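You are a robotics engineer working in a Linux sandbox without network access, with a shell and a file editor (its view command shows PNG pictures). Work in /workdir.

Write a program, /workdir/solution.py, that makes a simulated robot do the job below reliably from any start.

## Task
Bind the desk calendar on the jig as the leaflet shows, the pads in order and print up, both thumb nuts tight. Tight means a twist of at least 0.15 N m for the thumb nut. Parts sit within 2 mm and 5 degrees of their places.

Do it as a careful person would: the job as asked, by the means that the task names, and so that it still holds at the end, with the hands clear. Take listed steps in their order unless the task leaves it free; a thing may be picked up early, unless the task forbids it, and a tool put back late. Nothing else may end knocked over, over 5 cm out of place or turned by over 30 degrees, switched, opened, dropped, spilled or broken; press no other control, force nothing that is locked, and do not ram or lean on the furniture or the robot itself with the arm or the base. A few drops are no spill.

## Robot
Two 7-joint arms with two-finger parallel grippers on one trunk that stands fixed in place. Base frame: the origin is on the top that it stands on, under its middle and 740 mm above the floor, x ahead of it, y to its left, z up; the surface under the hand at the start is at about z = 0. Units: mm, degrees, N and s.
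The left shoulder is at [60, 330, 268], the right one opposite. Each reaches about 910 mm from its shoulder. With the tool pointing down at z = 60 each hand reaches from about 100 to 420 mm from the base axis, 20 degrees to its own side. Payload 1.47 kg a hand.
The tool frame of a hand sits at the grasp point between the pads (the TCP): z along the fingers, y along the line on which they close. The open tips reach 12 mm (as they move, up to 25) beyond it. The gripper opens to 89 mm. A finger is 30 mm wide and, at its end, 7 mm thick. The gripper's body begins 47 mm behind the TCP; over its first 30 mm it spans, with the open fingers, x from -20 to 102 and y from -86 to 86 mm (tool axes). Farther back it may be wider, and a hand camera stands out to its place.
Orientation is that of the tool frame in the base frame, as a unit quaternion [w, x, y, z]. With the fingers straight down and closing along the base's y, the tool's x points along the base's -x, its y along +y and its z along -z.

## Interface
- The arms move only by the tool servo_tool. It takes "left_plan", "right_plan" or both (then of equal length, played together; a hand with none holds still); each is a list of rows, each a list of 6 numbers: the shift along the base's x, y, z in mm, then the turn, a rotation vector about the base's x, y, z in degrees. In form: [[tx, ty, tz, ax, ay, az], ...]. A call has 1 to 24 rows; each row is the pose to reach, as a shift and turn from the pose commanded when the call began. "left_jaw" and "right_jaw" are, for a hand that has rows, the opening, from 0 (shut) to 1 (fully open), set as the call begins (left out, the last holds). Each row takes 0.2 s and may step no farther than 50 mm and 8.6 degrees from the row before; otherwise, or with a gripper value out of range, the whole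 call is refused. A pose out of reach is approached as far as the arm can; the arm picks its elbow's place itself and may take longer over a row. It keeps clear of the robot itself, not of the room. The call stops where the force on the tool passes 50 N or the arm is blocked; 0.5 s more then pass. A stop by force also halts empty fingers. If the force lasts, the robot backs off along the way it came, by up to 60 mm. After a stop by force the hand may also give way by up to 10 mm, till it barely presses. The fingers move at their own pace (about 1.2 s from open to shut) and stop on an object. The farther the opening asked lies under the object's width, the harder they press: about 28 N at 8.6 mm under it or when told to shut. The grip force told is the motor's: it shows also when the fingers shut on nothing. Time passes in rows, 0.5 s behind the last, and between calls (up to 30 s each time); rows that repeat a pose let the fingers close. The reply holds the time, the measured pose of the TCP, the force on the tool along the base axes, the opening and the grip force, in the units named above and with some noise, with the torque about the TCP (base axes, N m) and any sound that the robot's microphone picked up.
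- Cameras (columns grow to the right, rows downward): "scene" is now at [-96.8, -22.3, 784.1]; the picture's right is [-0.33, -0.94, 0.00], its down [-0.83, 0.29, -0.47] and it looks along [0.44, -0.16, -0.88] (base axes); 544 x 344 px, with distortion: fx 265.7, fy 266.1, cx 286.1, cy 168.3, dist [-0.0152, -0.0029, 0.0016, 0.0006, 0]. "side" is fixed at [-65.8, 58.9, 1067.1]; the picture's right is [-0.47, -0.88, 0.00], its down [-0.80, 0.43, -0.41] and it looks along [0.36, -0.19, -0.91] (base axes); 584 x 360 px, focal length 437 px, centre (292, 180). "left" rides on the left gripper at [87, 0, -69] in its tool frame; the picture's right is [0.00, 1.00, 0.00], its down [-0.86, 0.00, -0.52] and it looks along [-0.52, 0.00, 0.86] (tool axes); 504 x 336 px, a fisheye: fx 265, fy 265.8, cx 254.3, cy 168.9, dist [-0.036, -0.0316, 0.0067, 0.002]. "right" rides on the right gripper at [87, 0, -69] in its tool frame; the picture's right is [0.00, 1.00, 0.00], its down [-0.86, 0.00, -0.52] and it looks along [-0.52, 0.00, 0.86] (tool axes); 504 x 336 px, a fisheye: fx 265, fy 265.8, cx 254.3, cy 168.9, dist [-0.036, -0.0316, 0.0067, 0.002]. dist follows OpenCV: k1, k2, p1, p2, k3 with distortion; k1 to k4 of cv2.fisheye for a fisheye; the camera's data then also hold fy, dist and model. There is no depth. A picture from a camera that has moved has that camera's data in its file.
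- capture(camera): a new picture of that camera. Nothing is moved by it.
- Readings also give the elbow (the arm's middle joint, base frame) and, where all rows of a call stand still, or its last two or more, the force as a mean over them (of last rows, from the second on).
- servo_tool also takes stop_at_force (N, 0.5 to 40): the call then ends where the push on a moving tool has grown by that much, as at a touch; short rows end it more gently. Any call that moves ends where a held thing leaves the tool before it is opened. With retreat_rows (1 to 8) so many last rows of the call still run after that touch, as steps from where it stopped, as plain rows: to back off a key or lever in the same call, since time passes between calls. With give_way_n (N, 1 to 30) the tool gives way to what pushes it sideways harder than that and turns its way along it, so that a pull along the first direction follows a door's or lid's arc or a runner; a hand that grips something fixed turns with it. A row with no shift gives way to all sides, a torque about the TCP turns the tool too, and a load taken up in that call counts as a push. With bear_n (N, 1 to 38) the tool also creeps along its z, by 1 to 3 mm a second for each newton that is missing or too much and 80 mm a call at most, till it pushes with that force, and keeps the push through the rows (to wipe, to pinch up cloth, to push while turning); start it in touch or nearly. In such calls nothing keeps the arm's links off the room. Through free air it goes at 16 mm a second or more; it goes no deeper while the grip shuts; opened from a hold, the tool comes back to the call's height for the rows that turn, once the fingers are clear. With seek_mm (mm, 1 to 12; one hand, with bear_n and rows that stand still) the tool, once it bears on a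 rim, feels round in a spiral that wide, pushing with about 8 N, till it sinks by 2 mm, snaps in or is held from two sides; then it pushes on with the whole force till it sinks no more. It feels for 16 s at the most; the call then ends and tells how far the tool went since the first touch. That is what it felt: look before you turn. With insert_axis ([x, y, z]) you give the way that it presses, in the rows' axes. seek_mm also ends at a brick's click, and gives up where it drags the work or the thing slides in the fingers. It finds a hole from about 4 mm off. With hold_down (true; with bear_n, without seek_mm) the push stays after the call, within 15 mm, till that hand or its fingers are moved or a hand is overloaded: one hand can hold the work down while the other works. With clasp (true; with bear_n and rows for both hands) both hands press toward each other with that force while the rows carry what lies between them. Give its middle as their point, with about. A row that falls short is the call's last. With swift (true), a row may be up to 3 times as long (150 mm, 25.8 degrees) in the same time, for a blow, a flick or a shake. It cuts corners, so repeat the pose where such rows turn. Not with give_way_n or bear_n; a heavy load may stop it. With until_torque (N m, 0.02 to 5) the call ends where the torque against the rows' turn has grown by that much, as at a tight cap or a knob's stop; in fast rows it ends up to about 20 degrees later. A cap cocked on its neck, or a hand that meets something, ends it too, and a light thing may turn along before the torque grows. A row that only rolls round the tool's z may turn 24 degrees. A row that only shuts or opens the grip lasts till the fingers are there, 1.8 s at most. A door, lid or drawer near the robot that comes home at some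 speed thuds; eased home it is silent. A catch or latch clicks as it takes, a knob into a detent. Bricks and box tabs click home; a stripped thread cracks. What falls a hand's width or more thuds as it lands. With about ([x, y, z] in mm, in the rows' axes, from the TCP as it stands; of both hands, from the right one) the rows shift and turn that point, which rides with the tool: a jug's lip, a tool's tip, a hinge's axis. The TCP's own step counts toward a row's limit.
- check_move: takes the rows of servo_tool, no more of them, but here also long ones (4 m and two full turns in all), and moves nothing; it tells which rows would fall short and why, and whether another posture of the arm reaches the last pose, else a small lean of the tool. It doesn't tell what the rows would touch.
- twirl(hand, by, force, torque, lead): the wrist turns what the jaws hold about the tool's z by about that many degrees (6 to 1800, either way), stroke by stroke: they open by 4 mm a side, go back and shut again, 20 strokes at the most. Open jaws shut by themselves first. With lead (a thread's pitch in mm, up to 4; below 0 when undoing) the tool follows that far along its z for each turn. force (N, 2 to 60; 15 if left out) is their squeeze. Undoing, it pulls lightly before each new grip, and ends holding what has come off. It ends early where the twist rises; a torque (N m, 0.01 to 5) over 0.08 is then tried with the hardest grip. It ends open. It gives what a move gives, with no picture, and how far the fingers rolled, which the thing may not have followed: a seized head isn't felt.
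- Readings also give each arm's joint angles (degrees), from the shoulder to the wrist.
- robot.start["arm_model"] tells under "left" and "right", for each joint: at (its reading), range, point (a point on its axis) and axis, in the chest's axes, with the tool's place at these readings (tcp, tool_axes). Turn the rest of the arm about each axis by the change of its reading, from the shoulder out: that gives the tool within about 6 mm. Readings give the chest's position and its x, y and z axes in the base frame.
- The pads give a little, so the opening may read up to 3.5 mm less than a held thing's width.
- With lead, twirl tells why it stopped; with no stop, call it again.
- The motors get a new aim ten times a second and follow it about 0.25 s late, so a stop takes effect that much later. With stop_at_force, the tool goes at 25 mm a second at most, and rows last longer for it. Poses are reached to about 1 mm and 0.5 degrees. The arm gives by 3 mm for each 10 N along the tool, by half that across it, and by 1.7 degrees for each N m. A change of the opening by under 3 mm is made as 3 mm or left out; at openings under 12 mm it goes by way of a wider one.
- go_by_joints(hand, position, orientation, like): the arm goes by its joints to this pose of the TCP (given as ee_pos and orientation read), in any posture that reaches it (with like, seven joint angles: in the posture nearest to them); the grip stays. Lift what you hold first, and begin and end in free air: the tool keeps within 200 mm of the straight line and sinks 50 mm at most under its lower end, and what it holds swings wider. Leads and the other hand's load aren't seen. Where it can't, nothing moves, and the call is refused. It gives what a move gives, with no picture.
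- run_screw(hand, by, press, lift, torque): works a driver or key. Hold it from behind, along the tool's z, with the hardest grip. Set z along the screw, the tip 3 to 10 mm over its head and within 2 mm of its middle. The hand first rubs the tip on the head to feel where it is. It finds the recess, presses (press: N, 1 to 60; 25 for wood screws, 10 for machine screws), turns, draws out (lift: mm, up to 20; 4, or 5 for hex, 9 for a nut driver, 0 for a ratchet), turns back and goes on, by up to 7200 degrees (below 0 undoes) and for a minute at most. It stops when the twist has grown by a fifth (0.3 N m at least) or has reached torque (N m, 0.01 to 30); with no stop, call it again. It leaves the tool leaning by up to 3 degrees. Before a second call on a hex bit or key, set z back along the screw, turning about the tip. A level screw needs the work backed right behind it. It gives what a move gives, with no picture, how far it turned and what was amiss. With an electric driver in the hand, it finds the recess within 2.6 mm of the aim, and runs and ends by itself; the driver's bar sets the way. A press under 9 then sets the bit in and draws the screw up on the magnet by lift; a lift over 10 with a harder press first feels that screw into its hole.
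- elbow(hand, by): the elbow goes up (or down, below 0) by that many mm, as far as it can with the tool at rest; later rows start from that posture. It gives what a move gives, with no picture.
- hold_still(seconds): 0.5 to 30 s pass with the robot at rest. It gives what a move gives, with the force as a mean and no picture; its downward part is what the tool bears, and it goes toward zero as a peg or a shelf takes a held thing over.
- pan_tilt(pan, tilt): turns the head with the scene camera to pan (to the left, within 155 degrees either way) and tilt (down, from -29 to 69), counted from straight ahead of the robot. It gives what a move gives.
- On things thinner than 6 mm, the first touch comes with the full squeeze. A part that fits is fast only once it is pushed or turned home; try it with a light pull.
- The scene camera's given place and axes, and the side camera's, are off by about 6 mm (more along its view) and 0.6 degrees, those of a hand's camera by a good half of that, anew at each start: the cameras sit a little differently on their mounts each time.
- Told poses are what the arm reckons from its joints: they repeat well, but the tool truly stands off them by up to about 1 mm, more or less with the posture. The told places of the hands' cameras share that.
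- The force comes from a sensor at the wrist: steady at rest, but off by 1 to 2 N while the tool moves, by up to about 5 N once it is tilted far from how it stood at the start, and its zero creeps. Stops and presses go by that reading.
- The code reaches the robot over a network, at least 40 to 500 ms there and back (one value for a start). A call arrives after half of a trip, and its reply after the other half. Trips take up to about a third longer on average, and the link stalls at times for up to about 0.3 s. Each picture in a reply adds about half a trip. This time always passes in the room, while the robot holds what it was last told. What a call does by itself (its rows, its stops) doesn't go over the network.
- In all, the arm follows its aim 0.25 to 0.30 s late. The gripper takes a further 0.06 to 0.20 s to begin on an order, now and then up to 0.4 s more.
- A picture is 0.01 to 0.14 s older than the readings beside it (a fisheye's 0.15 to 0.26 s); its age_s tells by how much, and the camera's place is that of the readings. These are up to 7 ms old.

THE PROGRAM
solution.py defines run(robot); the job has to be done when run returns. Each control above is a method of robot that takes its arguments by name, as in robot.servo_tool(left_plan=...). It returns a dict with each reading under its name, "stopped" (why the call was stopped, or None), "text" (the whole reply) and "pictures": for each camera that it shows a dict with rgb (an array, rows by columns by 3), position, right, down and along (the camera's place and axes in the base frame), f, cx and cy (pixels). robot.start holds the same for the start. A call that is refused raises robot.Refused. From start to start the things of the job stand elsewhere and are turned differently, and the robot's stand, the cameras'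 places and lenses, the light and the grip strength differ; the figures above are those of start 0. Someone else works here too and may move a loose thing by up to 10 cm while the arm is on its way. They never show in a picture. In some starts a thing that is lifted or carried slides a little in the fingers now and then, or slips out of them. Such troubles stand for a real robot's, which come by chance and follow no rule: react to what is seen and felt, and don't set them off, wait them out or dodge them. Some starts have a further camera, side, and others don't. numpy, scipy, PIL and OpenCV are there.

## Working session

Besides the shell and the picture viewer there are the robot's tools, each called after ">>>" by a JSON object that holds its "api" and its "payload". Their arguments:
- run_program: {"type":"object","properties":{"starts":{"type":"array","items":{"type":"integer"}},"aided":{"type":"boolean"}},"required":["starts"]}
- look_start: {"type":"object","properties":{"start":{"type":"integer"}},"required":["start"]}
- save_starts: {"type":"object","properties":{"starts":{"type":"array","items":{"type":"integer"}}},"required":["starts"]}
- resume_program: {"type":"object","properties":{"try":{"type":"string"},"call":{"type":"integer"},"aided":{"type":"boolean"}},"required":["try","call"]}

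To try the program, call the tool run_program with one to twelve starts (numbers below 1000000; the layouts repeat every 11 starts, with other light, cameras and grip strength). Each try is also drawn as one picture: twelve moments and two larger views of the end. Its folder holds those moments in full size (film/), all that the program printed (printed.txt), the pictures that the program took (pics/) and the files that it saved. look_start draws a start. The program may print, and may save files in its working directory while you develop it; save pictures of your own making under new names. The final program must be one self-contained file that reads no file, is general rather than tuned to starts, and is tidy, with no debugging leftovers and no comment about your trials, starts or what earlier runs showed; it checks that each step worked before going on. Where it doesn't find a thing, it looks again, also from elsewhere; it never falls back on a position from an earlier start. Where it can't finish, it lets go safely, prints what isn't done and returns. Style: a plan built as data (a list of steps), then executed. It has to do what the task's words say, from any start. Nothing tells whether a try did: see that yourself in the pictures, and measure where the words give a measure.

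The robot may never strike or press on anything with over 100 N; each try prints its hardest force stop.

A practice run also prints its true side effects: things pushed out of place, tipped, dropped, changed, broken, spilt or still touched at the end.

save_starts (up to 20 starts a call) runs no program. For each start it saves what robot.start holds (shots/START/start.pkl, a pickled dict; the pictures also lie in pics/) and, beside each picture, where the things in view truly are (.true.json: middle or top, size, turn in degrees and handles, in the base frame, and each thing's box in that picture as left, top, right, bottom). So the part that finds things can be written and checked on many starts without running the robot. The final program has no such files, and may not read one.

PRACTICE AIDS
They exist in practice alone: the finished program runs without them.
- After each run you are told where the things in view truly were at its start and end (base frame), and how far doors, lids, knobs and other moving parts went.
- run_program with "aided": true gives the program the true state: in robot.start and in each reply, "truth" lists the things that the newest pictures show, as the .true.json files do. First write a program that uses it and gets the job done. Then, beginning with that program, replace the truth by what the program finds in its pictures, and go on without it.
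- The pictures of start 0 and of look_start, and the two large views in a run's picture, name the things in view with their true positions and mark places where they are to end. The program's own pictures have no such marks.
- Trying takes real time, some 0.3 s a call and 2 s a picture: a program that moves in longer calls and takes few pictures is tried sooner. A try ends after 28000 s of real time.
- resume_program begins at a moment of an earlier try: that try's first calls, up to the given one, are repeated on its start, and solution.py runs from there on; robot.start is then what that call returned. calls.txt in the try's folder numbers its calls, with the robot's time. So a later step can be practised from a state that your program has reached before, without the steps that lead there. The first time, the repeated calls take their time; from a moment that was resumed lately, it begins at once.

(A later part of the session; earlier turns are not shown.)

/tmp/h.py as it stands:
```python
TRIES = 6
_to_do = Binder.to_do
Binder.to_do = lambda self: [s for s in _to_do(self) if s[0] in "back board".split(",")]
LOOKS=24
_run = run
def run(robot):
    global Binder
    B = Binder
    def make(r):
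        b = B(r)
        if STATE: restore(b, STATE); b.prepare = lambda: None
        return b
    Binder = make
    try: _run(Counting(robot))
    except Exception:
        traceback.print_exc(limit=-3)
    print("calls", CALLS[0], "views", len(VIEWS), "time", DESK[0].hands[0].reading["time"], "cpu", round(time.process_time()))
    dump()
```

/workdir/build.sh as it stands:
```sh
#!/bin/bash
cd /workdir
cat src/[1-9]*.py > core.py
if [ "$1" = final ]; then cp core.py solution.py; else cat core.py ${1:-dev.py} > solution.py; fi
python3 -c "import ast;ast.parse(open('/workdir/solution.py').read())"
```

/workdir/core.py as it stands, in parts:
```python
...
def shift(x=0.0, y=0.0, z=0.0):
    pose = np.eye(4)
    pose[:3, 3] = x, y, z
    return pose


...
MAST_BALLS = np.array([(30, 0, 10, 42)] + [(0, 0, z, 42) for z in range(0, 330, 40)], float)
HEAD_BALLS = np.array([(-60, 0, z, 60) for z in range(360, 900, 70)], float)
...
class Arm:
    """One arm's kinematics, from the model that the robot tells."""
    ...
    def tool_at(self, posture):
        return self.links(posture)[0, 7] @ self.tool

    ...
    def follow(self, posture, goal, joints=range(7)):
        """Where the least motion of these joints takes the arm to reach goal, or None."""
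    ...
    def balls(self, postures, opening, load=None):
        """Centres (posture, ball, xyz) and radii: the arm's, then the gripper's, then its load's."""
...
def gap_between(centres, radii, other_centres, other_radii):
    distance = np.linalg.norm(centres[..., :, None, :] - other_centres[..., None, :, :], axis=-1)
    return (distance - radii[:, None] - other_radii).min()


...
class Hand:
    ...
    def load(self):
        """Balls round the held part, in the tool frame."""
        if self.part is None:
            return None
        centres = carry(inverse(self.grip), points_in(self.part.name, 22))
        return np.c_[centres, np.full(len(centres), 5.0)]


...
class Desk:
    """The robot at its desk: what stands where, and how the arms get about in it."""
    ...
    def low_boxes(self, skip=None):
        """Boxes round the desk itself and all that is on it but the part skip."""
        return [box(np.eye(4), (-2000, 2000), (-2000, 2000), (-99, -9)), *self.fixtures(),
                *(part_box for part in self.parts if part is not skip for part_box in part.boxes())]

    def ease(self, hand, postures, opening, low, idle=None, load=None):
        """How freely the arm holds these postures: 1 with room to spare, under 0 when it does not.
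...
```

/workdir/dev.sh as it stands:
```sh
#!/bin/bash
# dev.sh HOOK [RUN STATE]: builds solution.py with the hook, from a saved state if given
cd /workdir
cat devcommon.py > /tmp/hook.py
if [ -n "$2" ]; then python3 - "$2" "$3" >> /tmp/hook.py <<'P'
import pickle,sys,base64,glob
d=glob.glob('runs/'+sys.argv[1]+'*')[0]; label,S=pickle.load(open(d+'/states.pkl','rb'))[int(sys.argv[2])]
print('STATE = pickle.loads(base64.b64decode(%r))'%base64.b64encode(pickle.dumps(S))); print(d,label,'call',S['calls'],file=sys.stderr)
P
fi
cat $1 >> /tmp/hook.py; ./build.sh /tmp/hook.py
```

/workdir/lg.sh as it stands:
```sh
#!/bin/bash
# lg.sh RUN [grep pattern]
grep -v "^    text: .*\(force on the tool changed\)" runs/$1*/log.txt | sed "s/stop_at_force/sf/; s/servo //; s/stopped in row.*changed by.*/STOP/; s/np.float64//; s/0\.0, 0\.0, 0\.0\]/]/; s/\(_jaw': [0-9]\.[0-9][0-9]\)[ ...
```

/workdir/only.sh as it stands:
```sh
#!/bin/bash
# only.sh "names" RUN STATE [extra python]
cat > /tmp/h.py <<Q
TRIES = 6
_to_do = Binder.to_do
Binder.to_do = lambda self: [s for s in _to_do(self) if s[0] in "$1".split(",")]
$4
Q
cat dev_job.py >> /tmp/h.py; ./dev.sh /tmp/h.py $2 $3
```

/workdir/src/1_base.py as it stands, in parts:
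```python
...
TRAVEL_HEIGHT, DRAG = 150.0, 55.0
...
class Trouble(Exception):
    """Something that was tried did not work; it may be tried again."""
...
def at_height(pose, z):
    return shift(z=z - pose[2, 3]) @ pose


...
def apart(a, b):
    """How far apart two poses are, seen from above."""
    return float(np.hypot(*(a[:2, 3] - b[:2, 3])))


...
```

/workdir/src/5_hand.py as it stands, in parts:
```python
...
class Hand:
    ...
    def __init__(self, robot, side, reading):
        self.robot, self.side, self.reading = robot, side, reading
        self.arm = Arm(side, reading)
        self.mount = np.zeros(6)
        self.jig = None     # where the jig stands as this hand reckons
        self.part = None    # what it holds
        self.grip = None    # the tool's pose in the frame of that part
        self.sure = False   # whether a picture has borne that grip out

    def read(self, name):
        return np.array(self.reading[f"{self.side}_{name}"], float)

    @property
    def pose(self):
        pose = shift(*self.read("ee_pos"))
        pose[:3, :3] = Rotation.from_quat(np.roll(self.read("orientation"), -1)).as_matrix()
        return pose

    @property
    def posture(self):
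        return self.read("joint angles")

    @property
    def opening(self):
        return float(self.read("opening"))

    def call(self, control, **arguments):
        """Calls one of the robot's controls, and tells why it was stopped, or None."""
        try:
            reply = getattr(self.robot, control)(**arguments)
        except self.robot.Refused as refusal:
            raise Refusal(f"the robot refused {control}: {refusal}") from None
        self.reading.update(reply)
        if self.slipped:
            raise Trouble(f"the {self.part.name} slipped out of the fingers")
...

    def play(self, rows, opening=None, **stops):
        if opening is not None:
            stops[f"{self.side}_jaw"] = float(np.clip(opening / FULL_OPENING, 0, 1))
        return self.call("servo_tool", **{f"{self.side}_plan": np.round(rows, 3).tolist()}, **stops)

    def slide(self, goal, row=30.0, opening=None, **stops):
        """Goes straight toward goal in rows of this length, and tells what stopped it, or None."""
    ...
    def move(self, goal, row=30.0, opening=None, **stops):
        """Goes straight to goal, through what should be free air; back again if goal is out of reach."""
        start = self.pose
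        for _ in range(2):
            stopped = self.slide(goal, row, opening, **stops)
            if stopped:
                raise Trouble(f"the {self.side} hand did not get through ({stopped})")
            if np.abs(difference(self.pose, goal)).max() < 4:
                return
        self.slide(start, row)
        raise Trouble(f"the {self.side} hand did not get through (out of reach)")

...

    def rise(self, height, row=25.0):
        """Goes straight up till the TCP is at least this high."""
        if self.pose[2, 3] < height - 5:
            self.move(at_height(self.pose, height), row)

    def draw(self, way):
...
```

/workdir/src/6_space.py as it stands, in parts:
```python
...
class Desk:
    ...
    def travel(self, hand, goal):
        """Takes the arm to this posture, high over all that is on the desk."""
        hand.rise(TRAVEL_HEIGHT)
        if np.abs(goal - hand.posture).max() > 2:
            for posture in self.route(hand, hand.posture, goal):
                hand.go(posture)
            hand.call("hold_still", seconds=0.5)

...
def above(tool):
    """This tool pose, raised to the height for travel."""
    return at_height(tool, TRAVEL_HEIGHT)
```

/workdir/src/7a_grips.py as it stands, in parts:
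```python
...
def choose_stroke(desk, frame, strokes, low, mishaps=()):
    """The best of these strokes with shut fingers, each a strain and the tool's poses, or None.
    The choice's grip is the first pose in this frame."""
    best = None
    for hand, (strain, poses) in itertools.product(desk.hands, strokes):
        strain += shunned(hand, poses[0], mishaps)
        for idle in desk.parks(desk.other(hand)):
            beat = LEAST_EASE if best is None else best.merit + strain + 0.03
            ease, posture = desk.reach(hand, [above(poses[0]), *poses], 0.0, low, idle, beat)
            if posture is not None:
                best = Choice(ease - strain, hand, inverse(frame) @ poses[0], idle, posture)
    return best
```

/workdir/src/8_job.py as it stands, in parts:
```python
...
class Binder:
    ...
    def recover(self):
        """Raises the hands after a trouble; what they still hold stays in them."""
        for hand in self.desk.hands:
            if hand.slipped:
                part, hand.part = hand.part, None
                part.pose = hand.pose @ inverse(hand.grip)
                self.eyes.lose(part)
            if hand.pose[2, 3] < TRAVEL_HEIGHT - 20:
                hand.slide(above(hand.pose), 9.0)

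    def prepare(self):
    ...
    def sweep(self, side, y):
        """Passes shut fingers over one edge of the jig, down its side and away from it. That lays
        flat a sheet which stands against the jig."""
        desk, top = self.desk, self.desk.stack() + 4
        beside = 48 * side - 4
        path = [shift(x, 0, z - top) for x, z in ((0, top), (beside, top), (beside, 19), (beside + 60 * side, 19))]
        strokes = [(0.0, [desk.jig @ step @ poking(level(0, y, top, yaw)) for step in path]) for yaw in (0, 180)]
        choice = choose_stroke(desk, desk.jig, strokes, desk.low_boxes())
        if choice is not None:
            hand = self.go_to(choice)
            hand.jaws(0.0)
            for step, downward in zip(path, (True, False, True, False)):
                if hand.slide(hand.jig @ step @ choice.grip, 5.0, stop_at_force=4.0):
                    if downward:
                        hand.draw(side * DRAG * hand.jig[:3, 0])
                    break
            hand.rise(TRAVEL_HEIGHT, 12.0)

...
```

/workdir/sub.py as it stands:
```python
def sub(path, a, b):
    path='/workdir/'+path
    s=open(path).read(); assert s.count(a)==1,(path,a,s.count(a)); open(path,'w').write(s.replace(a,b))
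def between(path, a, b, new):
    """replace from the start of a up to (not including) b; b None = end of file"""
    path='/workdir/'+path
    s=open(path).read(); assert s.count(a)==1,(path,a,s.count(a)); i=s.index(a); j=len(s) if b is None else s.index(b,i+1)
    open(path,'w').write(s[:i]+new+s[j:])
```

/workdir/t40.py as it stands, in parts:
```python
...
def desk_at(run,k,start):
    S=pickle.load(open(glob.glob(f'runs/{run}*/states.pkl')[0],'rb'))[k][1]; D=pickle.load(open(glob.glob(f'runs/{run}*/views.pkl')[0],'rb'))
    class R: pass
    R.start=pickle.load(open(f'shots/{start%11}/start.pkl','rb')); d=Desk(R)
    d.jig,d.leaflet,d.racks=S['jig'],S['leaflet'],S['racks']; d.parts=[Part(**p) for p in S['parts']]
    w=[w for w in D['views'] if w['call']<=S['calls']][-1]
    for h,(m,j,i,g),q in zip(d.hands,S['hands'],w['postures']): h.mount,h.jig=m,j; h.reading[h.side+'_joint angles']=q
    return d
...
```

```bash
cd /workdir; ls runs | tail -5; ./lg.sh 040_start137 "." 210 | head -70; cat devcommon.py dev_job.py
```

```text
039_start143
039_start144
039_start145
039_start146
040_start137
===== 0 ('advance', 'back board', None) call 129 cpu 1 wall 328
130 264s go_by r   -> (287.3 -174.7 220.4 | 0.1 -0.1 89.8) F [-0.7, 0.2, 0.7] M [-0.03, -0.12, 0.01] o 46.8 
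131 hold_still {'seconds': 0.5} view 0
132 268s r (7, [0.0, 0.0, 0.0, ]) {'right_jaw': 1.0} -> (287.2 -174.6 220.1 | 0.0 0.0 89.8) F [-1.0, 0.1, 0.2] M [-0.01, -0.15, 0.01] o 88.8 
133 capture {'camera': 'right'} view 0
134 273s go_by r   -> (286.5 -174.5 140.3 | -0.0 -0.1 -135.2) F [-0.6, -0.1, 0.6] M [0.01, -0.11, 0.01] o 88.8 
135 hold_still {'seconds': 0.5} view 1
136 capture {'camera': 'right'} view 1
    fit in_seat back board (285.4 -173.8 26.1 | -0.7 0.0 0.1) d [ 2.66  0.88 -3.89 -0.71  0.    0.05] shown 1.00 sup 0.51 open 0.54 miss 0.85
    fit in_seat back board (284.8 -174.3 29.6 | -0.3 0.1 0.1) d [ 2.06  0.46 -0.38 -0.32  0.07  0.12] shown 1.00 sup 0.42 open 0.48 miss 0.91
137 304s r (2, [0.0, 0.0, 9.5, ])  -> (286.1 -174.8 149.7 | -0.1 0.0 -135.3) F [-0.5, 0.1, 0.2] M [-0.02, -0.08, 0.01] o 88.8 
138 307s go_by r   -> (252.2 -145.9 169.5 | 0.0 -0.1 -45.2) F [-0.5, 0.3, 0.4] M [-0.03, -0.08, 0.02] o 88.8 
139 hold_still {'seconds': 0.5} view 2
140 capture {'camera': 'right'} view 2
141 325s go_by r   -> (394.5 -188.6 190.2 | -0.2 0.0 -179.9) F [-0.6, 0.1, 0.3] M [-0.02, -0.09, 0.01] o 88.8 
142 hold_still {'seconds': 0.5} view 3
143 capture {'camera': 'right'} view 3
144 344s go_by r   -> (343.8 -238.6 140.1 | 0.2 0.1 134.8) F [-0.4, 0.1, 0.6] M [-0.01, -0.06, 0.01] o 88.8 
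145 hold_still {'seconds': 0.5} view 4
146 capture {'camera': 'right'} view 4
147 362s r (2, [0.0, 0.0, 9.8, ])  -> (343.7 -238.7 150.2 | 0.2 0.1 134.9) F [0.2, 0.2, 0.4] M [-0.02, 0.01, 0.01] o 88.8 
148 364s go_by r   -> (359.5 -450.5 220.6 | -0.2 -0.0 89.8) F [-0.4, 0.2, 0.4] M [-0.02, -0.07, 0.01] o 88.8 
149 hold_still {'seconds': 0.5} view 5
150 capture {'camera': 'right'} view 5
151 382s go_by r   -> (293.0 -563.8 230.0 | -0.1 0.1 135.1) F [-0.1, 0.0, 0.1] M [0.01, -0.03, 0.0] o 88.8 
152 hold_still {'seconds': 0.5} view 6
153 385s go_by l   -> (310.0 100.0 219.8 | 0.0 0.2 180.0) F [0.2, 0.0, -0.3] M [0.01, 0.04, -0.01] o 20.9 
154 hold_still {'seconds': 0.5} view 6
155 390s l (9, [0.0, 0.0, 0.0, ]) {'left_jaw': 1.0} -> (309.9 99.9 219.7 | 0.0 0.2 180.0) F [0.5, 0.2, -0.3] M [-0.04, 0.08, -0.02] o 88.8 
156 capture {'camera': 'left'} view 6
157 405s go_by l   -> (385.0 273.1 229.8 | 0.1 0.1 170.1) F [0.5, 0.1, -0.6] M [-0.01, 0.08, 0.0] o 88.8 
158 hold_still {'seconds': 0.5} view 7
159 409s go_by r   -> (202.0 -392.5 170.2 | -0.2 0.2 135.0) F [-0.3, -0.1, 0.1] M [0.03, -0.07, 0.01] o 88.8 
160 hold_still {'seconds': 0.5} view 7
161 capture {'camera': 'right'} view 7
162 424s go_by r   -> (293.1 -563.8 230.8 | -0.3 0.0 135.0) F [-0.4, 0.4, 0.5] M [-0.07, -0.06, 0.02] o 88.8 
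163 hold_still {'seconds': 0.5} view 8
164 429s go_by l   -> (460.3 159.7 169.9 | -0.2 0.2 -90.0) F [0.4, 0.2, -0.5] M [-0.01, 0.07, -0.01] o 88.8 
165 hold_still {'seconds': 0.5} view 8
166 capture {'camera': 'left'} view 8
===== 1 ('rummage',) call 166 cpu 125 wall 623
167 449s go_by l   -> (286.4 -174.5 150.1 | -0.1 -0.2 -0.2) F [0.4, 0.0, -0.4] M [0.0, 0.08, -0.01] o 88.8 
168 hold_still {'seconds': 0.5} view 9
169 455s l (11, [0.0, 0.0, 0.0, ]) {'left_jaw': 0.0} -> (286.6 -174.3 150.0 | -0.2 -0.2 -0.1) F [0.1, -0.2, -0.1] M [0.02, 0.02, -0.01] o 0.0 
170 460s l (20, [-0.4, -0.5, -91.6, 0.2, 0.2, 0.2]) {'sf': 4.0} -> (286.4 -175.8 58.1 | -0.0 0.3 -0.1) F [0.4, -0.1, -0.3] M [0.02, 0.06, -0.01] o 0.0 
171 463s l (12, [-52.2, 0.9, 0.3, 0.0, -0.3, 0.2]) {'sf': 4.0} -> (234.2 -174.1 58.9 | 0.3 -0.3 0.5) F [0.1, -0.2, -0.4] M [0.04, 0.02, -0.01] o 0.0 
172 465s l (5, [0.0, -0.8, -15.5, -0.3, 0.3, -0.4]) {'sf': 4.0} -> (234.3 -174.9 43.0 | -0.1 0.2 0.1) F [0.2, -0.1, -0.5] M [0.02, 0.05, -0.02] o 0.0 
173 469s l (14, [-60.0, -0.0, 0.4, 0.1, -0.2, -0.1]) {'sf': 4.0} -> (174.5 -175.2 43.7 | -0.1 0.2 0.1) F [0.4, 0.0, -0.5] M [0.0, 0.07, -0.01] o 0.0 
174 472s l (10, [0.0, 0.0, 106.3, ])  -> (174.6 -175.2 149.9 | -0.1 0.2 0.1) F [0.0, -0.2, -0.4] M [0.03, 0.02, -0.02] o 0.0 
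!!! TROUBLE the right arm has no free way
175 475s go_by l   -> (384.9 273.4 229.4 | -0.0 0.2 169.9) F [-0.1, -0.1, -0.4] M [0.03, 0.0, 0.0] o 0.0 
176 hold_still {'seconds': 0.5} view 9
177 480s go_by r   -> (474.2 -465.9 150.6 | -8.5 3.7 -176.8) F [-0.5, 0.5, 0.3] M [-0.09, -0.08, 0.0] o 88.8 
178 482s go_by r   -> (293.9 -563.1 230.2 | 0.1 0.3 135.1) F [-0.3, 0.6, 0.2] M [-0.09, -0.05, 0.01] o 88.8 
179 hold_still {'seconds': 0.5} view 9
180 486s go_by l   -> (322.6 -95.5 308.9 | 0.6 -0.9 170.9) F [0.4, 0.1, -0.5] M [-0.01, 0.07, -0.01] o 0.0 
181 488s go_by l   -> (287.8 -253.8 149.8 | -0.3 -0.1 -180.0) F [0.4, 0.0, -0.1] M [0.0, 0.07, -0.01] o 0.0 
182 hold_still {'seconds': 0.5} view 9
183 492s l (4, [0.0, 0.0, 0.0, ]) {'left_jaw': 0.0} -> (287.1 -254.7 150.5 | -0.1 0.0 180.0) F [0.2, 0.2, -0.4] M [-0.03, 0.03, -0.02] o 0.0 
184 497s l (20, [-0.8, -0.1, -92.1, -0.1, -0.0, 0.1]) {'sf': 4.0} -> (286.2 -254.5 57.4 | -0.1 0.0 180.0) F [0.2, 0.0, -0.3] M [0.01, 0.04, -0.02] o 0.0 
185 500s l (12, [-51.9, -0.4, 1.0, -0.1, -0.0, 0.1]) {'sf': 4.0} -> (233.8 -255.0 58.9 | 0.3 -0.1 180.0) F [0.1, -0.1, -0.4] M [0.02, 0.03, -0.01] o 0.0 
186 502s l (5, [0.5, 0.1, -15.5, 0.3, -0.1, 0.1]) {'sf': 4.0} -> (235.0 -255.2 43.4 | -0.2 -0.0 180.0) F [0.3, 0.0, -0.6] M [-0.01, 0.05, -0.01] o 0.0 
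187 505s l (14, [-60.7, 0.3, 0.0, -0.2, -0.0, 0.1]) {'sf': 4.0} -> (174.1 -255.3 43.8 | -0.2 -0.0 180.0) F [0.3, 0.2, -0.6] M [-0.04, 0.06, 0.0] o 0.0 
188 506s l (10, [0.0, 0.0, 106.2, ])  -> (173.8 -255.4 44.8 | -0.1 0.0 180.0) F [0.2, 0.0, -0.5] M [0.01, 0.04, 0.0] o 0.0 
189 507s l (10, [0.3, 0.1, 105.2, 0.1, 0.0, 0.0])  -> (173.8 -255.4 44.6 | -0.2 -0.0 180.0) F [0.4, 0.1, -0.6] M [-0.01, 0.07, -0.01] o 0.0 
190 509s l (2, [0.3, 0.1, -0.8, ])  -> (173.8 -255.4 44.6 | -0.2 -0.0 180.0) F [0.1, 0.2, -0.5] M [-0.03, 0.03, -0.01] o 0.0 
!!! TROUBLE the left hand did not get through (out of reach)
191 510s l (13, [0.0, 0.0, 105.4, ])  -> (173.9 -255.2 46.9 | -0.1 0.0 180.0) F [0.4, -0.1, -0.4] M [0.01, 0.07, -0.02] o 0.0 
===== 2 ('advance', 'back board', None) call 191 cpu 125 wall 696
!!! TROUBLE the right arm has no free way


# ================================================================ development hook
import pickle, time, traceback, base64, sys
import warnings; warnings.simplefilter("ignore")
np.set_printoptions(precision=2, suppress=True, linewidth=220)
LOG = open("log.txt", "w")
def log(*a): print(*a, file=LOG); LOG.flush()
def fmt(p): return "(%.1f %.1f %.1f | %.1f %.1f %.1f)" % (*p[:3, 3], *Rotation.from_matrix(p[:3, :3]).as_euler("xyz", degrees=True))
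T0 = time.time()
VIEWS, DESK, STATES, CALLS, TRUTH = [], [], [], [0], [None]
class Counting:
    def __init__(self, robot): self._r = robot; self.start = robot.start; self.Refused = robot.Refused
    def __getattr__(self, name):
        f = getattr(self._r, name)
        def call(**k):
            CALLS[0] += 1
            try: r = f(**k)
            except self.Refused as e: log(CALLS[0], name, "REFUSED", e, k.get("hand"), k.get("like"), [h.posture for h in DESK[0].hands]); raise
            side = k.get("hand") or ("left" if "left_plan" in k else "right" if "right_plan" in k else None)
            if side:
                p = shift(*r[side + "_ee_pos"]); p[:3, :3] = Rotation.from_quat(np.roll(r[side + "_orientation"], -1)).as_matrix()
                rows = k.get(side + "_plan"); rest = {a: b for a, b in k.items() if a not in (side + "_plan", "hand", "position", "orientation", "like")}
                log(CALLS[0], "%.0fs" % r["time"], name[:5], side[0], (len(rows), np.round(rows[-1], 1).tolist()) if rows else "", rest or "", "->", fmt(p @ DOWN), "F", r[side + "_force"], "M", r[side + "_moment"], "o", r[side + "_opening"], r["stopped"] or "")
                extra = [l for l in r["text"].split("\n") if not l.startswith(("left_", "right_", "time", "chest", "head pan"))]
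                if name not in ("go_by_joints", "servo_tool") or r["stopped"] or "sound" in r["text"]: log("    text:", " | ".join(extra)[:400])
            else: log(CALLS[0], name, k, "view", len(VIEWS))
            if name == "twirl" and "fingers rolled" not in r:
                log("    KEYS:", [k for k in r if not k.startswith(("left_", "right_"))]); r["fingers rolled"] = float(re.search(r"rolled: (\S+)", r["text"])[1])
            if r.get("truth"): TRUTH[:] = [r["truth"]]
            return r
        return call
_view_init = View.__init__
def _init(self, picture, robot_balls, leaflet=None, mount=(0.0,) * 6):
    _view_init(self, picture, robot_balls, leaflet, mount)
    self.number = len(VIEWS)
    VIEWS.append(dict(picture=picture, balls=robot_balls, leaflet=leaflet, mount=np.array(mount), call=CALLS[0], truth=TRUTH[0], postures=[h.posture for h in DESK[0].hands], fits=[], parts=[(p.name, p.pose, p.step) for p in DESK[0].parts],
                      hands=[(h.side, h.pose, h.opening, h.jig, h.part and h.part.name, h.grip) for h in DESK[0].hands]))
View.__init__ = _init
_desk_init = Desk.__init__
def _dinit(self, robot):
    _desk_init(self, robot); DESK.append(self)
Desk.__init__ = _dinit
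_fit = fit
def fit(view, name, pose, freedom, reach, *a, **k):
    s = _fit(view, name, pose, freedom, reach, *a, **k)
    who = sys._getframe(1).f_code.co_name
    if who not in ("<listcomp>", "<genexpr>", "find_flat", "made_out", "rested", "calibration"):
        log("    fit", who, name, fmt(s.pose), "d", difference(pose, s.pose), "shown %.2f sup %.2f open %.2f miss %.2f" % (s.shown, s.support, s.openings, s.miss))
        VIEWS[view.number]["fits"].append((name, s.pose))
    return s
_update = Part.update
def _upd(self, seen):
    _update(self, seen); log("    seen", self.name, fmt(self.pose), "grain %.2f sup %.2f" % (seen.grain, seen.support))
    VIEWS[-1]["fits"].append((self.name, self.pose))
Part.update = _upd
_choose = choose
def choose(desk, part, *a, **k):
    c = _choose(desk, part, *a, **k)
    log("    choose", part.name, fmt(part.pose), c and (c.hand.side, round(c.merit, 2), fmt(part.pose @ c.grip @ DOWN), c.idle.round().tolist()))
    return c
_trouble_init = Trouble.__init__
def _tinit(self, *a): _trouble_init(self, *a); log("!!! TROUBLE", *a)
Trouble.__init__ = _tinit
def state_of(binder):
    d = binder.desk
    return dict(calls=CALLS[0], jig=d.jig, leaflet=d.leaflet, racks=d.racks.copy(), lifted=set(d.lifted), leads=list(binder.eyes.leads), parts=[dict(vars(p)) for p in d.parts],
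                hands=[(h.mount, h.jig, d.parts.index(h.part) if h.part in d.parts else None, h.grip) for h in d.hands])
def restore(binder, S):
    d = binder.desk; d.jig, d.leaflet, d.racks = S["jig"], S["leaflet"], S["racks"]; CALLS[0] = S["calls"]; d.lifted = S.get("lifted", set())
    binder.eyes.leads = list(S.get("leads", [np.array([283., -178, 0])] if len(S["parts"]) < 11 else []))
    d.parts = [Part(**p) for p in S["parts"]]
    for h, (m, j, i, g) in zip(d.hands, S["hands"]): h.mount, h.jig, h.grip, h.part, h.sure = m, j, g, None if i is None else d.parts[i], True
def mark(binder, label):
    log("=====", len(STATES), label, "call", CALLS[0], "cpu %.0f" % time.process_time(), "wall %.0f" % (time.time() - T0)); STATES.append((label, pickle.loads(pickle.dumps(state_of(binder)))))
def marking(method):
    f = getattr(Binder, method)
    def g(self, *a, **k):
        mark(self, (method,) + (self.to_do()[0] if method == "advance" else ()) + tuple(x for x in a if isinstance(x, (str, int)) or x is None)); return f(self, *a, **k)
    setattr(Binder, method, g)
for m in ("advance", "set_post", "start_nut", "thread", "drag", "rummage"): marking(m)
def dump():
    pickle.dump(dict(views=VIEWS, mounts={h.side: h.mount for h in DESK[0].hands}, jigs={h.side: h.jig for h in DESK[0].hands}), open("views.pkl", "wb"))
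    pickle.dump(STATES, open("states.pkl", "wb"))
STATE = None
_run = run
def run(robot):
    global Binder
    B = Binder
    def make(r):
        b = B(r)
        if STATE: restore(b, STATE); b.prepare = lambda: None
        return b
    Binder = make
    try: _run(Counting(robot))
    except Exception:
        traceback.print_exc(limit=-3)
    print("calls", CALLS[0], "views", len(VIEWS), "time", DESK[0].hands[0].reading["time"], "cpu", round(time.process_time()))
    dump()
```

```bash
cd /workdir; ls runs/040_start137; sed -n 185,192p runs/040_start137/calls.txt | cut -c1-400; grep -n "^19[1-9]\|^20[0-9]" runs/040_start137/log.txt | cut -c1-400 | head -12; cat t40.py
```

```text
calls.txt
film
film.png
log.txt
pics
printed.txt
solution.py
states.pkl
views.pkl
185 499.8 s servo_tool
186 501.6 s servo_tool
187 505.3 s servo_tool
188 506.4 s servo_tool
189 507.4 s servo_tool
190 508.7 s servo_tool
191 509.8 s servo_tool
192 511.0 s servo_tool
68:191 510s servo l (13, [0.0, 0.0, 105.4, 0.0, 0.0, 0.0])  -> (173.9 -255.2 46.9 | -0.1 0.0 180.0) F [0.4, -0.1, -0.4] M [0.01, 0.07, -0.02] o 0.0 
71:192 511s servo l (6, [0.0, 0.0, 103.1, 0.0, 0.0, 0.0])  -> (173.9 -255.1 46.6 | -0.2 -0.0 180.0) F [0.4, 0.2, -0.5] M [-0.03, 0.07, -0.01] o 0.0 
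72:193 512s servo l (6, [0.0, -0.1, 103.4, -0.1, 0.0, 0.0])  -> (173.9 -255.1 46.6 | -0.2 -0.0 180.0) F [0.5, 0.0, -0.3] M [0.0, 0.09, -0.01] o 0.0 
73:194 513s servo l (2, [0.0, -0.1, 0.3, -0.1, 0.0, 0.0])  -> (173.8 -255.0 46.5 | 0.3 -0.2 180.0) F [0.3, 0.1, -0.6] M [0.0, 0.07, -0.01] o 0.0 
76:195 514s servo l (6, [0.0, 0.0, 103.5, 0.0, 0.0, 0.0])  -> (173.9 -255.0 47.8 | 0.3 -0.2 180.0) F [0.1, -0.1, -0.4] M [0.03, 0.03, -0.01] o 0.0 
77:196 516s servo l (6, [-0.1, 0.0, 102.2, 0.0, 0.0, 0.0])  -> (173.9 -254.9 47.7 | 0.3 -0.2 180.0) F [0.2, 0.0, -0.4] M [0.01, 0.04, -0.01] o 0.0 
78:197 517s servo l (2, [-0.1, -0.1, -1.2, 0.0, 0.0, 0.0])  -> (173.8 -255.1 46.4 | 0.3 -0.2 180.0) F [0.3, 0.3, -0.4] M [-0.03, 0.05, -0.01] o 0.0 
80:198 518s servo l (6, [0.0, 0.0, 103.6, 0.0, 0.0, 0.0])  -> (174.1 -255.1 47.8 | 0.3 -0.2 180.0) F [0.3, 0.0, -0.8] M [-0.01, 0.05, -0.01] o 0.0 
81:199 519s servo l (6, [-0.3, 0.0, 102.2, 0.0, 0.0, 0.0])  -> (174.1 -255.0 47.7 | 0.3 -0.2 180.0) F [0.4, 0.0, -0.4] M [0.01, 0.06, -0.01] o 0.0 
82:200 520s servo l (2, [-0.3, -0.1, -1.3, 0.0, 0.0, 0.0])  -> (174.1 -255.2 46.3 | 0.3 -0.2 180.0) F [0.4, 0.4, -0.6] M [-0.04, 0.06, -0.01] o 0.0 
85:201 522s servo l (6, [0.0, 0.0, 103.7, 0.0, 0.0, 0.0])  -> (174.1 -255.2 46.4 | 0.3 -0.2 180.0) F [0.6, 0.2, -0.5] M [-0.01, 0.1, 0.0] o 0.0 
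86:202 523s servo l (6, [0.0, 0.0, 103.6, 0.0, 0.0, 0.0])  -> (174.1 -255.2 46.4 | 0.3 -0.2 180.0) F [0.6, 0.3, -0.7] M [-0.03, 0.09, 0.0] o 0.0 
from vw import *
import core
def desk_at(run,k,start):
    S=pickle.load(open(glob.glob(f'runs/{run}*/states.pkl')[0],'rb'))[k][1]; D=pickle.load(open(glob.glob(f'runs/{run}*/views.pkl')[0],'rb'))
    class R: pass
    R.start=pickle.load(open(f'shots/{start%11}/start.pkl','rb')); d=Desk(R)
    d.jig,d.leaflet,d.racks=S['jig'],S['leaflet'],S['racks']; d.parts=[Part(**p) for p in S['parts']]
    w=[w for w in D['views'] if w['call']<=S['calls']][-1]
    for h,(m,j,i,g),q in zip(d.hands,S['hands'],w['postures']): h.mount,h.jig=m,j; h.reading[h.side+'_joint angles']=q
    return d
if __name__=='__main__':
  for k in (4,6):
    d=desk_at('031',k,124); p=d.loose('header bar')[0]; G=grips_of(p,False); low=d.low_boxes(p); print(len(G),p.pose.round(2),[(q.name,q.pose[:3,3].round()) for q in d.loose(*BRASS)])
    seats=spare_seats(d,p); print((d.jig@seats[0])[:3,3])
    for s,g in G[:4]:
        t=p.pose@g
        for h in d.hands:
            idle=d.parks(d.other(h))[0]
            print(s,t[:3,3].round(),h.side,round(d.reach(h,[above(t),shift(z=3)@t],33,low,idle,-9)[0],2),round(best_seat(d,h,p,g,seats,idle,-9)[0],2),slant_of(p.name,g))
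```

```bash
cd /workdir; grep -n "TROUBLE\|=====" runs/039_start146/log.txt | cut -c1-150 | head -30; grep -n "REFUSED" runs/039_start146/log.txt | cut -c1-500 | head
```

```text
87:===== 0 ('advance', 'binding post', 0) call 58 cpu 70 wall 503
102:!!! TROUBLE the binding post slipped out of the fingers
104:===== 1 ('advance', 'binding post', 0) call 68 cpu 73 wall 545
203:!!! TROUBLE the robot refused go_by_joints: it found no way there; nothing moved
226:!!! TROUBLE not found: binding post
227:===== 2 ('advance', 'binding post', 0) call 188 cpu 174 wall 1021
289:!!! TROUBLE the robot refused go_by_joints: it found no way there; nothing moved
369:!!! TROUBLE not found: binding post
370:===== 3 ('advance', 'binding post', 0) call 328 cpu 297 wall 1596
499:!!! TROUBLE not found: binding post
500:===== 4 ('advance', 'binding post', 0) call 456 cpu 389 wall 2060
630:!!! TROUBLE not found: binding post
631:===== 5 ('advance', 'binding post', 0) call 585 cpu 474 wall 2422
758:!!! TROUBLE not found: binding post
759:===== 6 ('advance', 'binding post', 0) call 711 cpu 565 wall 2847
873:!!! TROUBLE the binding post is no longer where it was
874:===== 7 ('advance', 'binding post', 0) call 821 cpu 652 wall 3181
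987:!!! TROUBLE not found: binding post
988:===== 8 ('advance', 'binding post', 0) call 933 cpu 754 wall 3577
1049:!!! TROUBLE the robot refused go_by_joints: it found no way there; nothing moved
1053:!!! TROUBLE the left hand did not get through (out of reach)
1056:!!! TROUBLE the left hand did not get through (out of reach)
1059:!!! TROUBLE the left hand did not get through (out of reach)
1062:!!! TROUBLE the left hand did not get through (out of reach)
1065:!!! TROUBLE the left hand did not get through (out of reach)
1068:!!! TROUBLE the left hand did not get through (out of reach)
1071:!!! TROUBLE the left hand did not get through (out of reach)
1074:!!! TROUBLE the left hand did not get through (out of reach)
1077:!!! TROUBLE the left hand did not get through (out of reach)
1080:!!! TROUBLE the left hand did not get through (out of reach)
202:166 go_by_joints REFUSED it found no way there; nothing moved right [-6.87, -90.16, -20.0, 175.25, -20.07, 94.62, -8.49] [array([ -9.4, -27.8,  -0.4, 142.9,  -0.3,  64.7,   0.3]), array([ 26. , -66.5,   0.4, 171.9,   0.6,  74.7,  26. ])]
288:249 go_by_joints REFUSED it found no way there; nothing moved left [-33.0, -85.83, 40.0, 175.03, 39.87, 89.64, 105.19] [array([  8.2, -70.5,  -0.7, 164.8,  -0.6,  85.5, 143. ]), array([-28.8, -27.3,  -1.1, 142.5,  -0.5,  65. ,   0.2])]
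1048:993 go_by_joints REFUSED it found no way there; nothing moved left [72.95, 14.52, 0.0, 113.81, 0.0, 51.66, -62.05] [array([  15.6,  -55. ,   17. ,  170.1,   15.3,   64.5, -116.1]), array([-29.1, -27.6,  -0.9, 142.6,  -0.4,  64.9,   0.2])]
```

```bash
cd /workdir; sed -n 1040,1058p runs/039_start146/log.txt | cut -c1-220; python3 - <<'E'
import pickle
D=pickle.load(open('runs/040_start137/views.pkl','rb'))
print(len(D['views']), [ (w['call'],[q.round() for q in w['postures']]) for w in D['views'][-2:]])
E
ls runs/040_start137/pics | tail -3
```

```text
985 hold_still {'seconds': 0.5} view 252
986 2283s go_by l   -> (240.9 218.1 219.7 | 0.3 -0.1 -45.0) F [-0.6, 0.3, 0.6] M [-0.07, -0.12, 0.03] o 88.7 
987 hold_still {'seconds': 0.5} view 252
988 capture {'camera': 'left'} view 252
989 2295s go_by l   -> (241.3 218.2 139.7 | 0.1 -0.0 45.0) F [-0.7, 0.0, 0.7] M [-0.03, -0.15, 0.02] o 88.7 
990 hold_still {'seconds': 0.5} view 253
991 capture {'camera': 'left'} view 253
992 2298s servo l (2, [0.0, 0.0, 10.2, 0.0, 0.0, 0.0])  -> (241.0 218.5 150.5 | -0.0 -0.1 45.2) F [-0.7, -0.1, 0.4] M [-0.02, -0.13, 0.02] o 88.7 
993 go_by_joints REFUSED it found no way there; nothing moved left [72.95, 14.52, 0.0, 113.81, 0.0, 51.66, -62.05] [array([  15.6,  -55. ,   17. ,  170.1,   15.3,   64.5, -116.1]), array([-29.1, -27.6,  -0.9, 142.6,  -0.
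!!! TROUBLE the robot refused go_by_joints: it found no way there; nothing moved
994 2301s go_by l   -> (255.2 -49.6 188.0 | 0.4 3.3 43.5) F [-0.8, -0.1, 0.5] M [-0.02, -0.17, 0.02] o 88.7 
995 2303s servo l (6, [-43.5, -114.9, -48.0, 2.0, -2.7, 1.5])  -> (214.6 -157.0 142.8 | 0.3 0.2 44.8) F [-0.9, -0.1, 0.4] M [-0.02, -0.16, 0.02] o 88.7 
996 2305s servo l (2, [-2.9, -7.5, -2.8, -0.1, -0.4, 0.2])  -> (214.6 -157.8 142.8 | 0.4 0.3 44.8) F [-0.8, -0.1, 0.4] M [-0.03, -0.16, 0.02] o 88.7 
!!! TROUBLE the left hand did not get through (out of reach)
997 2306s servo l (2, [0.0, 0.0, 7.2, 0.0, 0.0, 0.0])  -> (214.6 -157.8 142.8 | 0.4 0.3 44.8) F [-0.7, 0.1, 0.4] M [-0.05, -0.14, 0.02] o 88.7 
998 2307s servo l (2, [0.0, 0.0, 7.2, 0.0, 0.0, 0.0])  -> (214.6 -157.8 142.8 | 0.4 0.3 44.8) F [-0.8, 0.0, 0.4] M [-0.03, -0.16, 0.02] o 88.7 
!!! TROUBLE the left hand did not get through (out of reach)
999 2308s servo l (2, [0.0, 0.0, 7.2, 0.0, 0.0, 0.0])  -> (214.6 -157.8 142.8 | 0.4 0.3 44.8) F [-0.6, -0.1, 0.3] M [-0.02, -0.11, 0.02] o 88.7 
1000 2309s servo l (2, [0.0, 0.0, 7.2, 0.0, 0.0, 0.0])  -> (214.6 -157.8 142.8 | 0.4 0.3 44.8) F [-0.8, -0.1, 0.4] M [-0.02, -0.15, 0.02] o 88.7 
9 [(161, [array([-17., -30.,  24., 142.,  13.,  66., -11.]), array([-24., -76.,  -0., 174.,  -0.,  81.,  21.])]), (166, [array([ -1.,  -2.,  24., 130.,   1.,  53., 112.]), array([-45., -28.,  -0., 143.,   0.,  65.,  -0.])])]
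196_right.png
202_left.json
202_left.png
```

```bash
cd /workdir; cat > /tmp/probe.py <<'E'
def run(robot):
    d = Desk(robot) if "arm_model" in robot.start else None
    S = robot.start
    print({k: S[k] for k in S if "joint" in k or "elbow" in k or "ee_pos" in k})
    for rows in ([[0,0,100,0,0,0]], [[60,0,0,0,0,0],[60,0,100,0,0,0]], [[0,60,0,0,0,0],[0,60,100,0,0,0]], [[30,30,30,0,0,0],[100,100,100,0,0,0]]):
        print(rows, robot.check_move(left_plan=rows)["text"][:600])
E
./build.sh /tmp/probe.py
```

```text
(no output)
```

>>> {"api": "resume_program", "payload": {"try": "040_start137", "call": 187, "aided": true}}

```text
start 137: the program ran to its end; ended at 507 s after 4 calls; force stops 0; side effects: none; picture: runs/041_start137/film.png
truly, at the start (base frame, mm): back board middle [354.0, -452.0, 19.0], turned -88.0 degrees; orange pad middle [177.0, 249.0, 20.0], turned -90.0 degrees; yellow pad middle [447.0, -449.0, 20.0], turned -88.0 degrees; pink pad middle [363.0, 248.0, 20.0], turned -90.0 degrees; blue pad middle [261.0, -455.0, 20.0], turned -88.0 degrees; green cover middle [270.0, 248.0, 19.0], turned -90.0 degrees; walnut header bar middle [194.0, -22.0, 5.0], turned 163.0 degrees; binding post middle [410.0, -180.0, 25.0], turned -81.0 degrees; binding post middle [244.0, 102.0, 25.0], turned -127.0 degrees; thumb nut middle [195.0, -193.0, 7.0], turned 7.0 degrees; thumb nut middle [329.0, -141.0, 7.0], turned -128.0 degrees; leaflet middle [583.0, -125.0, 133.0], turned -88.0 degrees; pad board middle [354.0, -452.0, 9.0], turned -88.0 degrees; pocket notebook middle [597.0, -580.0, 6.0], turned -86.0 degrees; scented candle middle [610.0, 267.0, 600.0], turned -80.0 degrees
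truly, at the end (base frame, mm): back board middle [332.0, -215.0, 25.0], turned -86.0 degrees; orange pad middle [177.0, 249.0, 20.0], turned -90.0 degrees; yellow pad middle [447.0, -449.0, 20.0], turned -88.0 degrees; pink pad middle [363.0, 248.0, 20.0], turned -90.0 degrees; blue pad middle [261.0, -455.0, 20.0], turned -88.0 degrees; green cover middle [270.0, 248.0, 19.0], turned -90.0 degrees; walnut header bar middle [194.0, -22.0, 5.0], turned 163.0 degrees; binding post middle [300.0, -130.0, 51.0], turned -90.0 degrees; binding post middle [300.0, -220.0, 51.0], turned 180.0 degrees; thumb nut middle [195.0, -193.0, 7.0], turned 7.0 degrees; thumb nut middle [332.0, -141.0, 7.0], turned -130.0 degrees; pad board middle [354.0, -452.0, 9.0], turned -88.0 degrees; pocket notebook middle [597.0, -580.0, 6.0], turned -86.0 degrees; leaflet middle [583.0, -125.0, 133.0], turned -88.0 degrees
{'left_ee_pos': [173.8, -255.2, 43.7], 'left_joint angles': [73.1, 37.4, 7.0, 96.2, -5.8, 46.9, 82.6], 'left_elbow': [118.0, 117.9, 469.0], 'right_ee_pos': [293.9, -563.3, 229.9], 'right_joint angles': [78.9, 42.3, -133.6, 141.0, 30.5, 73.5, -27.8], 'right_elbow': [130.1, -169.9, 508.9], "left joints allow a turn about the tool's z of": [100.0, 0.0]}
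[[0, 0, 100, 0, 0, 0]] left hand would fall short: row 1 (row 1: the arm would meet the other arm; short by 97.0 mm and 0.0 degrees; no clear posture reaches the last pose from here; it does with the tool turned by [0.0, 15.0, 0.0] degrees about the base axes)
[[60, 0, 0, 0, 0, 0], [60, 0, 100, 0, 0, 0]] every row is in reach
[[0, 60, 0, 0, 0, 0], [0, 60, 100, 0, 0, 0]] left hand would fall short: row 2 (row 2: the arm would meet the other arm; short by 39.0 mm and 0.0 degrees; no clear posture reaches the last pose from here; it does with the tool turned by [-11.0, 11.0, 0.0] degrees about the base axes)
[[30, 30, 30, 0, 0, 0], [100, 100, 100, 0, 0, 0]] every row is in reach
```

```bash
cd /workdir; cat src/[1-9]*.py > core.py; cat > t47.py <<'E'
from t40 import *
d=desk_at('040',0,137) if False else None
S=pickle.load(open('runs/040_start137/states.pkl','rb'))[1][1]
d=desk_at('040',1,137)
L,R=d.hands
L.reading['left_joint angles']=np.array([73.1, 37.4, 7.0, 96.2, -5.8, 46.9, 82.6]); R.reading['right_joint angles']=np.array([78.9, 42.3, -133.6, 141.0, 30.5, 73.5, -27.8])
t=L.arm.tool_at(L.posture); print(t[:3,3])
for dz in (0,3,20,50,100):
    q=L.arm.follow(L.posture,shift(z=dz)@t)
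    c,r=L.arm.balls(q,0); c2,r2=R.arm.balls(R.posture,89)
    D=np.linalg.norm(c[0][:,None]-c2[0][None],axis=2)-r[:,None]-r2
    i,j=np.unravel_index(D.argmin(),D.shape)
    print(dz,D.min().round(),i,j,d.ease(L,[q],0,d.low_boxes()))
L.reading['left_joint angles']=np.array([72.95, 14.52, 0.0, 113.81, 0.0, 51.66, -62.05]); R.reading['right_joint angles']=np.array([-29.1, -27.6,  -0.9, 142.6,  -0.4,  64.9,   0.2])
c,r=L.arm.balls(L.posture,89); c2,r2=R.arm.balls(R.posture,89)
o=np.vstack([np.c_[c2[0],r2],MAST_BALLS,HEAD_BALLS])
D=np.linalg.norm(c[0][:,None]-o[None,:,:3],axis=2)-r[:,None]-o[:,3]
i,j=np.unravel_index(D.argmin(),D.shape); print(D.min(),i,j,len(r2),c[0][i],o[j],L.arm.tool_at(L.posture)[:3,3])
E
python3 t47.py
```

```text
[ 173.75 -255.52   43.53]
0 32.0 24 8 0.9144416187727018
3 30.0 24 8 0.8652662980737038
20 22.0 24 8 0.6167149974373656
50 10.0 23 8 0.2866841624960131
100 -7.0 23 8 -0.1920799391793947
18.805050351548772 34 5 81 [ 151.75 -224.55  207.99] [  95.22 -267.29  267.9    50.  ] [ 211.85 -164.44  139.98]
```

```bash
cd /workdir; for f in runs/0[23]*/log.txt; do n=$(grep -c "out of reach\|gets no farther" $f); m=$(grep -c "REFUSED" $f); [ $n -gt 0 -o $m -gt 0 ] && echo $f $n $m; done; cat > t48.py <<'E'
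from vw import *
import sys
out=[]
for f in sorted(glob.glob('runs/039*/views.pkl')):
    st=int(f.split('start')[1].split('/')[0])
    D=pickle.load(open(f,'rb')); S=pickle.load(open(f'shots/{st%11}/start.pkl','rb'))
    A=[Arm(s,S) for s in ('left','right')]
    g=[]
    for w in D['views']:
        (c,r),(c2,r2)=[a.balls(q,h[2]) for a,q,h in zip(A,w['postures'],w['hands'])]
        fixed=np.vstack([MAST_BALLS,HEAD_BALLS])
        g.append((gap_between(c,r,c2,r2),min(gap_between(c[:,5:],r[5:],fixed[:,:3],fixed[:,3]),gap_between(c2[:,5:],r2[5:],fixed[:,:3],fixed[:,3]))))
    g=np.array(g); print(st,np.sort(g[:,0])[:6].round(),np.sort(g[:,1])[:3].round())
E
python3 t48.py
```

```text
runs/022_start114/log.txt 1 0
runs/024_start125/log.txt 0 1
runs/024_start126/log.txt 0 1
runs/025_start122/log.txt 1 6
runs/027_start124/log.txt 0 2
runs/032_start133/log.txt 1 6
runs/033_start133/log.txt 1 0
runs/039_start135/log.txt 1 1
runs/039_start137/log.txt 3 13
runs/039_start146/log.txt 1221 3
135 [16. 37. 48. 49. 51. 62.] [38. 39. 40.]
136 [27. 27. 28. 36. 38. 38.] [71. 74. 79.]
137 [38. 43. 63. 72. 80. 90.] [35. 54. 56.]
138 [34. 38. 49. 50. 51. 56.] [89. 89. 93.]
139 [19. 19. 22. 27. 27. 27.] [80. 86. 88.]
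140 [ 46.  54.  54.  81. 110. 119.] [51. 52. 59.]
141 [ 43.  60.  73.  73.  98. 110.] [58. 60. 60.]
142 [40. 67. 68. 70. 73. 96.] [71. 90. 90.]
143 [48. 49. 70. 76. 86. 88.] [21. 22. 23.]
144 [23. 29. 31. 33. 57. 69.] [77. 78. 81.]
145 [30. 37. 38. 66. 68. 70.] [ 94. 103. 104.]
146 [41. 43. 44. 49. 53. 56.] [15. 48. 55.]
```

```bash
cd /workdir; cat > /tmp/e.py <<'E'
from sub import sub
sub('src/5_hand.py','''        self.sure = False   # whether a picture has borne that grip out
''','''        self.sure = False   # whether a picture has borne that grip out
        self.trail = []     # where its tool has been since it last came by the joints
''')
sub('src/5_hand.py','''    def play(self, rows, opening=None, **stops):
        if opening''','''    def play(self, rows, opening=None, **stops):
        if not self.trail or apart(self.trail[-1], self.pose) > 15:
            self.trail.append(self.pose)
        if opening''')
sub('src/5_hand.py','''    def rise(self, height, row=25.0):
        """Goes straight up till the TCP is at least this high."""
        if self.pose[2, 3] < height - 5:
            self.move(at_height(self.pose, height), row)
''','''    @property
    def aloft(self):
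        return self.pose[2, 3] > TRAVEL_HEIGHT - 15

    def rise(self, row=25.0):
        """Goes straight up to the height for travel. Where the robot is in its own way, the hand goes
        back along its trail till it can."""
        trail = list(self.trail)
        while not self.aloft:
            stopped = self.slide(above(self.pose), row)
            if stopped or not (self.aloft or trail):
                raise Trouble(f"the {self.side} hand cannot rise ({stopped or 'out of reach'})")
            if not self.aloft:
                self.slide(at_height(trail.pop(), self.pose[2, 3]), 9.0, stop_at_force=6.0)
''')
sub('src/5_hand.py','''            if stopped:
                raise Trouble(f"the {self.side} arm was stopped on its way ({stopped})")
            if short:''','''            self.trail = []
            if stopped:
                raise Trouble(f"the {self.side} arm was stopped on its way ({stopped})")
            if short:''')
sub('src/6_space.py','hand.rise(TRAVEL_HEIGHT)','hand.rise()')
s=open('src/8_job.py').read().replace('hand.rise(TRAVEL_HEIGHT, 12.0)','hand.rise(12.0)'); open('src/8_job.py','w').write(s)
sub('src/8_job.py','''            if hand.pose[2, 3] < TRAVEL_HEIGHT - 20:
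                hand.slide(above(hand.pose), 9.0)
''','''            hand.rise(9.0)
''')
sub('src/7a_grips.py','[above(poses[0]), *poses], 0.0','[above(poses[0]), *poses, above(poses[-1])], 0.0')
E
python3 /tmp/e.py; grep -n "rise(" src/*.py dev_*.py
```

```text
src/5_hand.py:137:    def rise(self, row=25.0):
src/6_space.py:120:        hand.rise()
src/8_job.py:36:            hand.rise(9.0)
src/8_job.py:76:            hand.rise(12.0)
src/8_job.py:164:            hand.rise(12.0)
```

```bash
cd /workdir; cat > /tmp/e.py <<'E'
from sub import sub
sub('src/5_hand.py','''                self.slide(at_height(trail.pop(), self.pose[2, 3]), 9.0, stop_at_force=6.0)
''','''                back = trail.pop()
                self.slide(at_height(back, max(back[2, 3], self.pose[2, 3])), 9.0, stop_at_force=6.0)
''')
E
python3 /tmp/e.py; ./only.sh "back board" 040_start137 2 'LOOKS=24'
```

```text
runs/040_start137 ('advance', 'back board', None) call 191
```

>>> {"api": "resume_program", "payload": {"try": "040_start137", "call": 191, "aided": true}}

```text
start 137: the program ran to its end; ended at 678 s after 142 calls; force stops 0; side effects: none; picture: runs/042_start137/film.png
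truly, at the start (base frame, mm): back board middle [354.0, -452.0, 19.0], turned -88.0 degrees; orange pad middle [177.0, 249.0, 20.0], turned -90.0 degrees; yellow pad middle [447.0, -449.0, 20.0], turned -88.0 degrees; pink pad middle [363.0, 248.0, 20.0], turned -90.0 degrees; blue pad middle [261.0, -455.0, 20.0], turned -88.0 degrees; green cover middle [270.0, 248.0, 19.0], turned -90.0 degrees; walnut header bar middle [194.0, -22.0, 5.0], turned 163.0 degrees; binding post middle [410.0, -180.0, 25.0], turned -81.0 degrees; binding post middle [244.0, 102.0, 25.0], turned -127.0 degrees; thumb nut middle [195.0, -193.0, 7.0], turned 7.0 degrees; thumb nut middle [329.0, -141.0, 7.0], turned -128.0 degrees; leaflet middle [583.0, -125.0, 133.0], turned -88.0 degrees; pad board middle [354.0, -452.0, 9.0], turned -88.0 degrees; pocket notebook middle [597.0, -580.0, 6.0], turned -86.0 degrees; scented candle middle [610.0, 267.0, 600.0], turned -80.0 degrees
truly, at the end (base frame, mm): back board middle [332.0, -215.0, 25.0], turned -86.0 degrees; orange pad middle [177.0, 249.0, 20.0], turned -90.0 degrees; yellow pad middle [447.0, -449.0, 20.0], turned -88.0 degrees; pink pad middle [363.0, 248.0, 20.0], turned -90.0 degrees; blue pad middle [261.0, -455.0, 20.0], turned -88.0 degrees; green cover middle [270.0, 248.0, 19.0], turned -90.0 degrees; walnut header bar middle [194.0, -22.0, 5.0], turned 163.0 degrees; binding post middle [300.0, -130.0, 51.0], turned -90.0 degrees; binding post middle [300.0, -220.0, 51.0], turned 180.0 degrees; thumb nut middle [195.0, -193.0, 7.0], turned 7.0 degrees; pad board middle [354.0, -452.0, 9.0], turned -88.0 degrees; pocket notebook middle [597.0, -580.0, 6.0], turned -86.0 degrees; leaflet middle [583.0, -125.0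, 133.0], turned -88.0 degrees
Setback: the left hand cannot rise (out of reach).
Setback: the left hand cannot rise (out of reach).
Setback: the left hand cannot rise (out of reach).
Setback: the left hand cannot rise (out of reach).
Setback: the left hand cannot rise (out of reach).
Setback: the left hand cannot rise (out of reach).
Giving up: a step failed 6 times.
Setback: the left hand cannot rise (out of reach).
Setback: the left hand cannot rise (out of reach).
Setback: the left hand cannot rise (out of reach).
Setback: the left hand cannot rise (out of reach).
Setback: the left hand cannot rise (out of reach).
Setback: the left hand cannot rise (out of reach).
The arms are not parked: a step failed 6 times.
Not yet bound: back board.
calls 333 views 0 time 677.5 cpu 6
```

```bash
cd /workdir; ./only.sh "back board" 040_start137 2 'LOOKS=24
_hi = Hand.__init__
def _h(self,*a): _hi(self,*a); self.trail = [level(286,-254,150,180)@DOWN, level(234,-255,59,180)@DOWN] if self.side=="left" else []
Hand.__init__=_h'
```

```text
runs/040_start137 ('advance', 'back board', None) call 191
```

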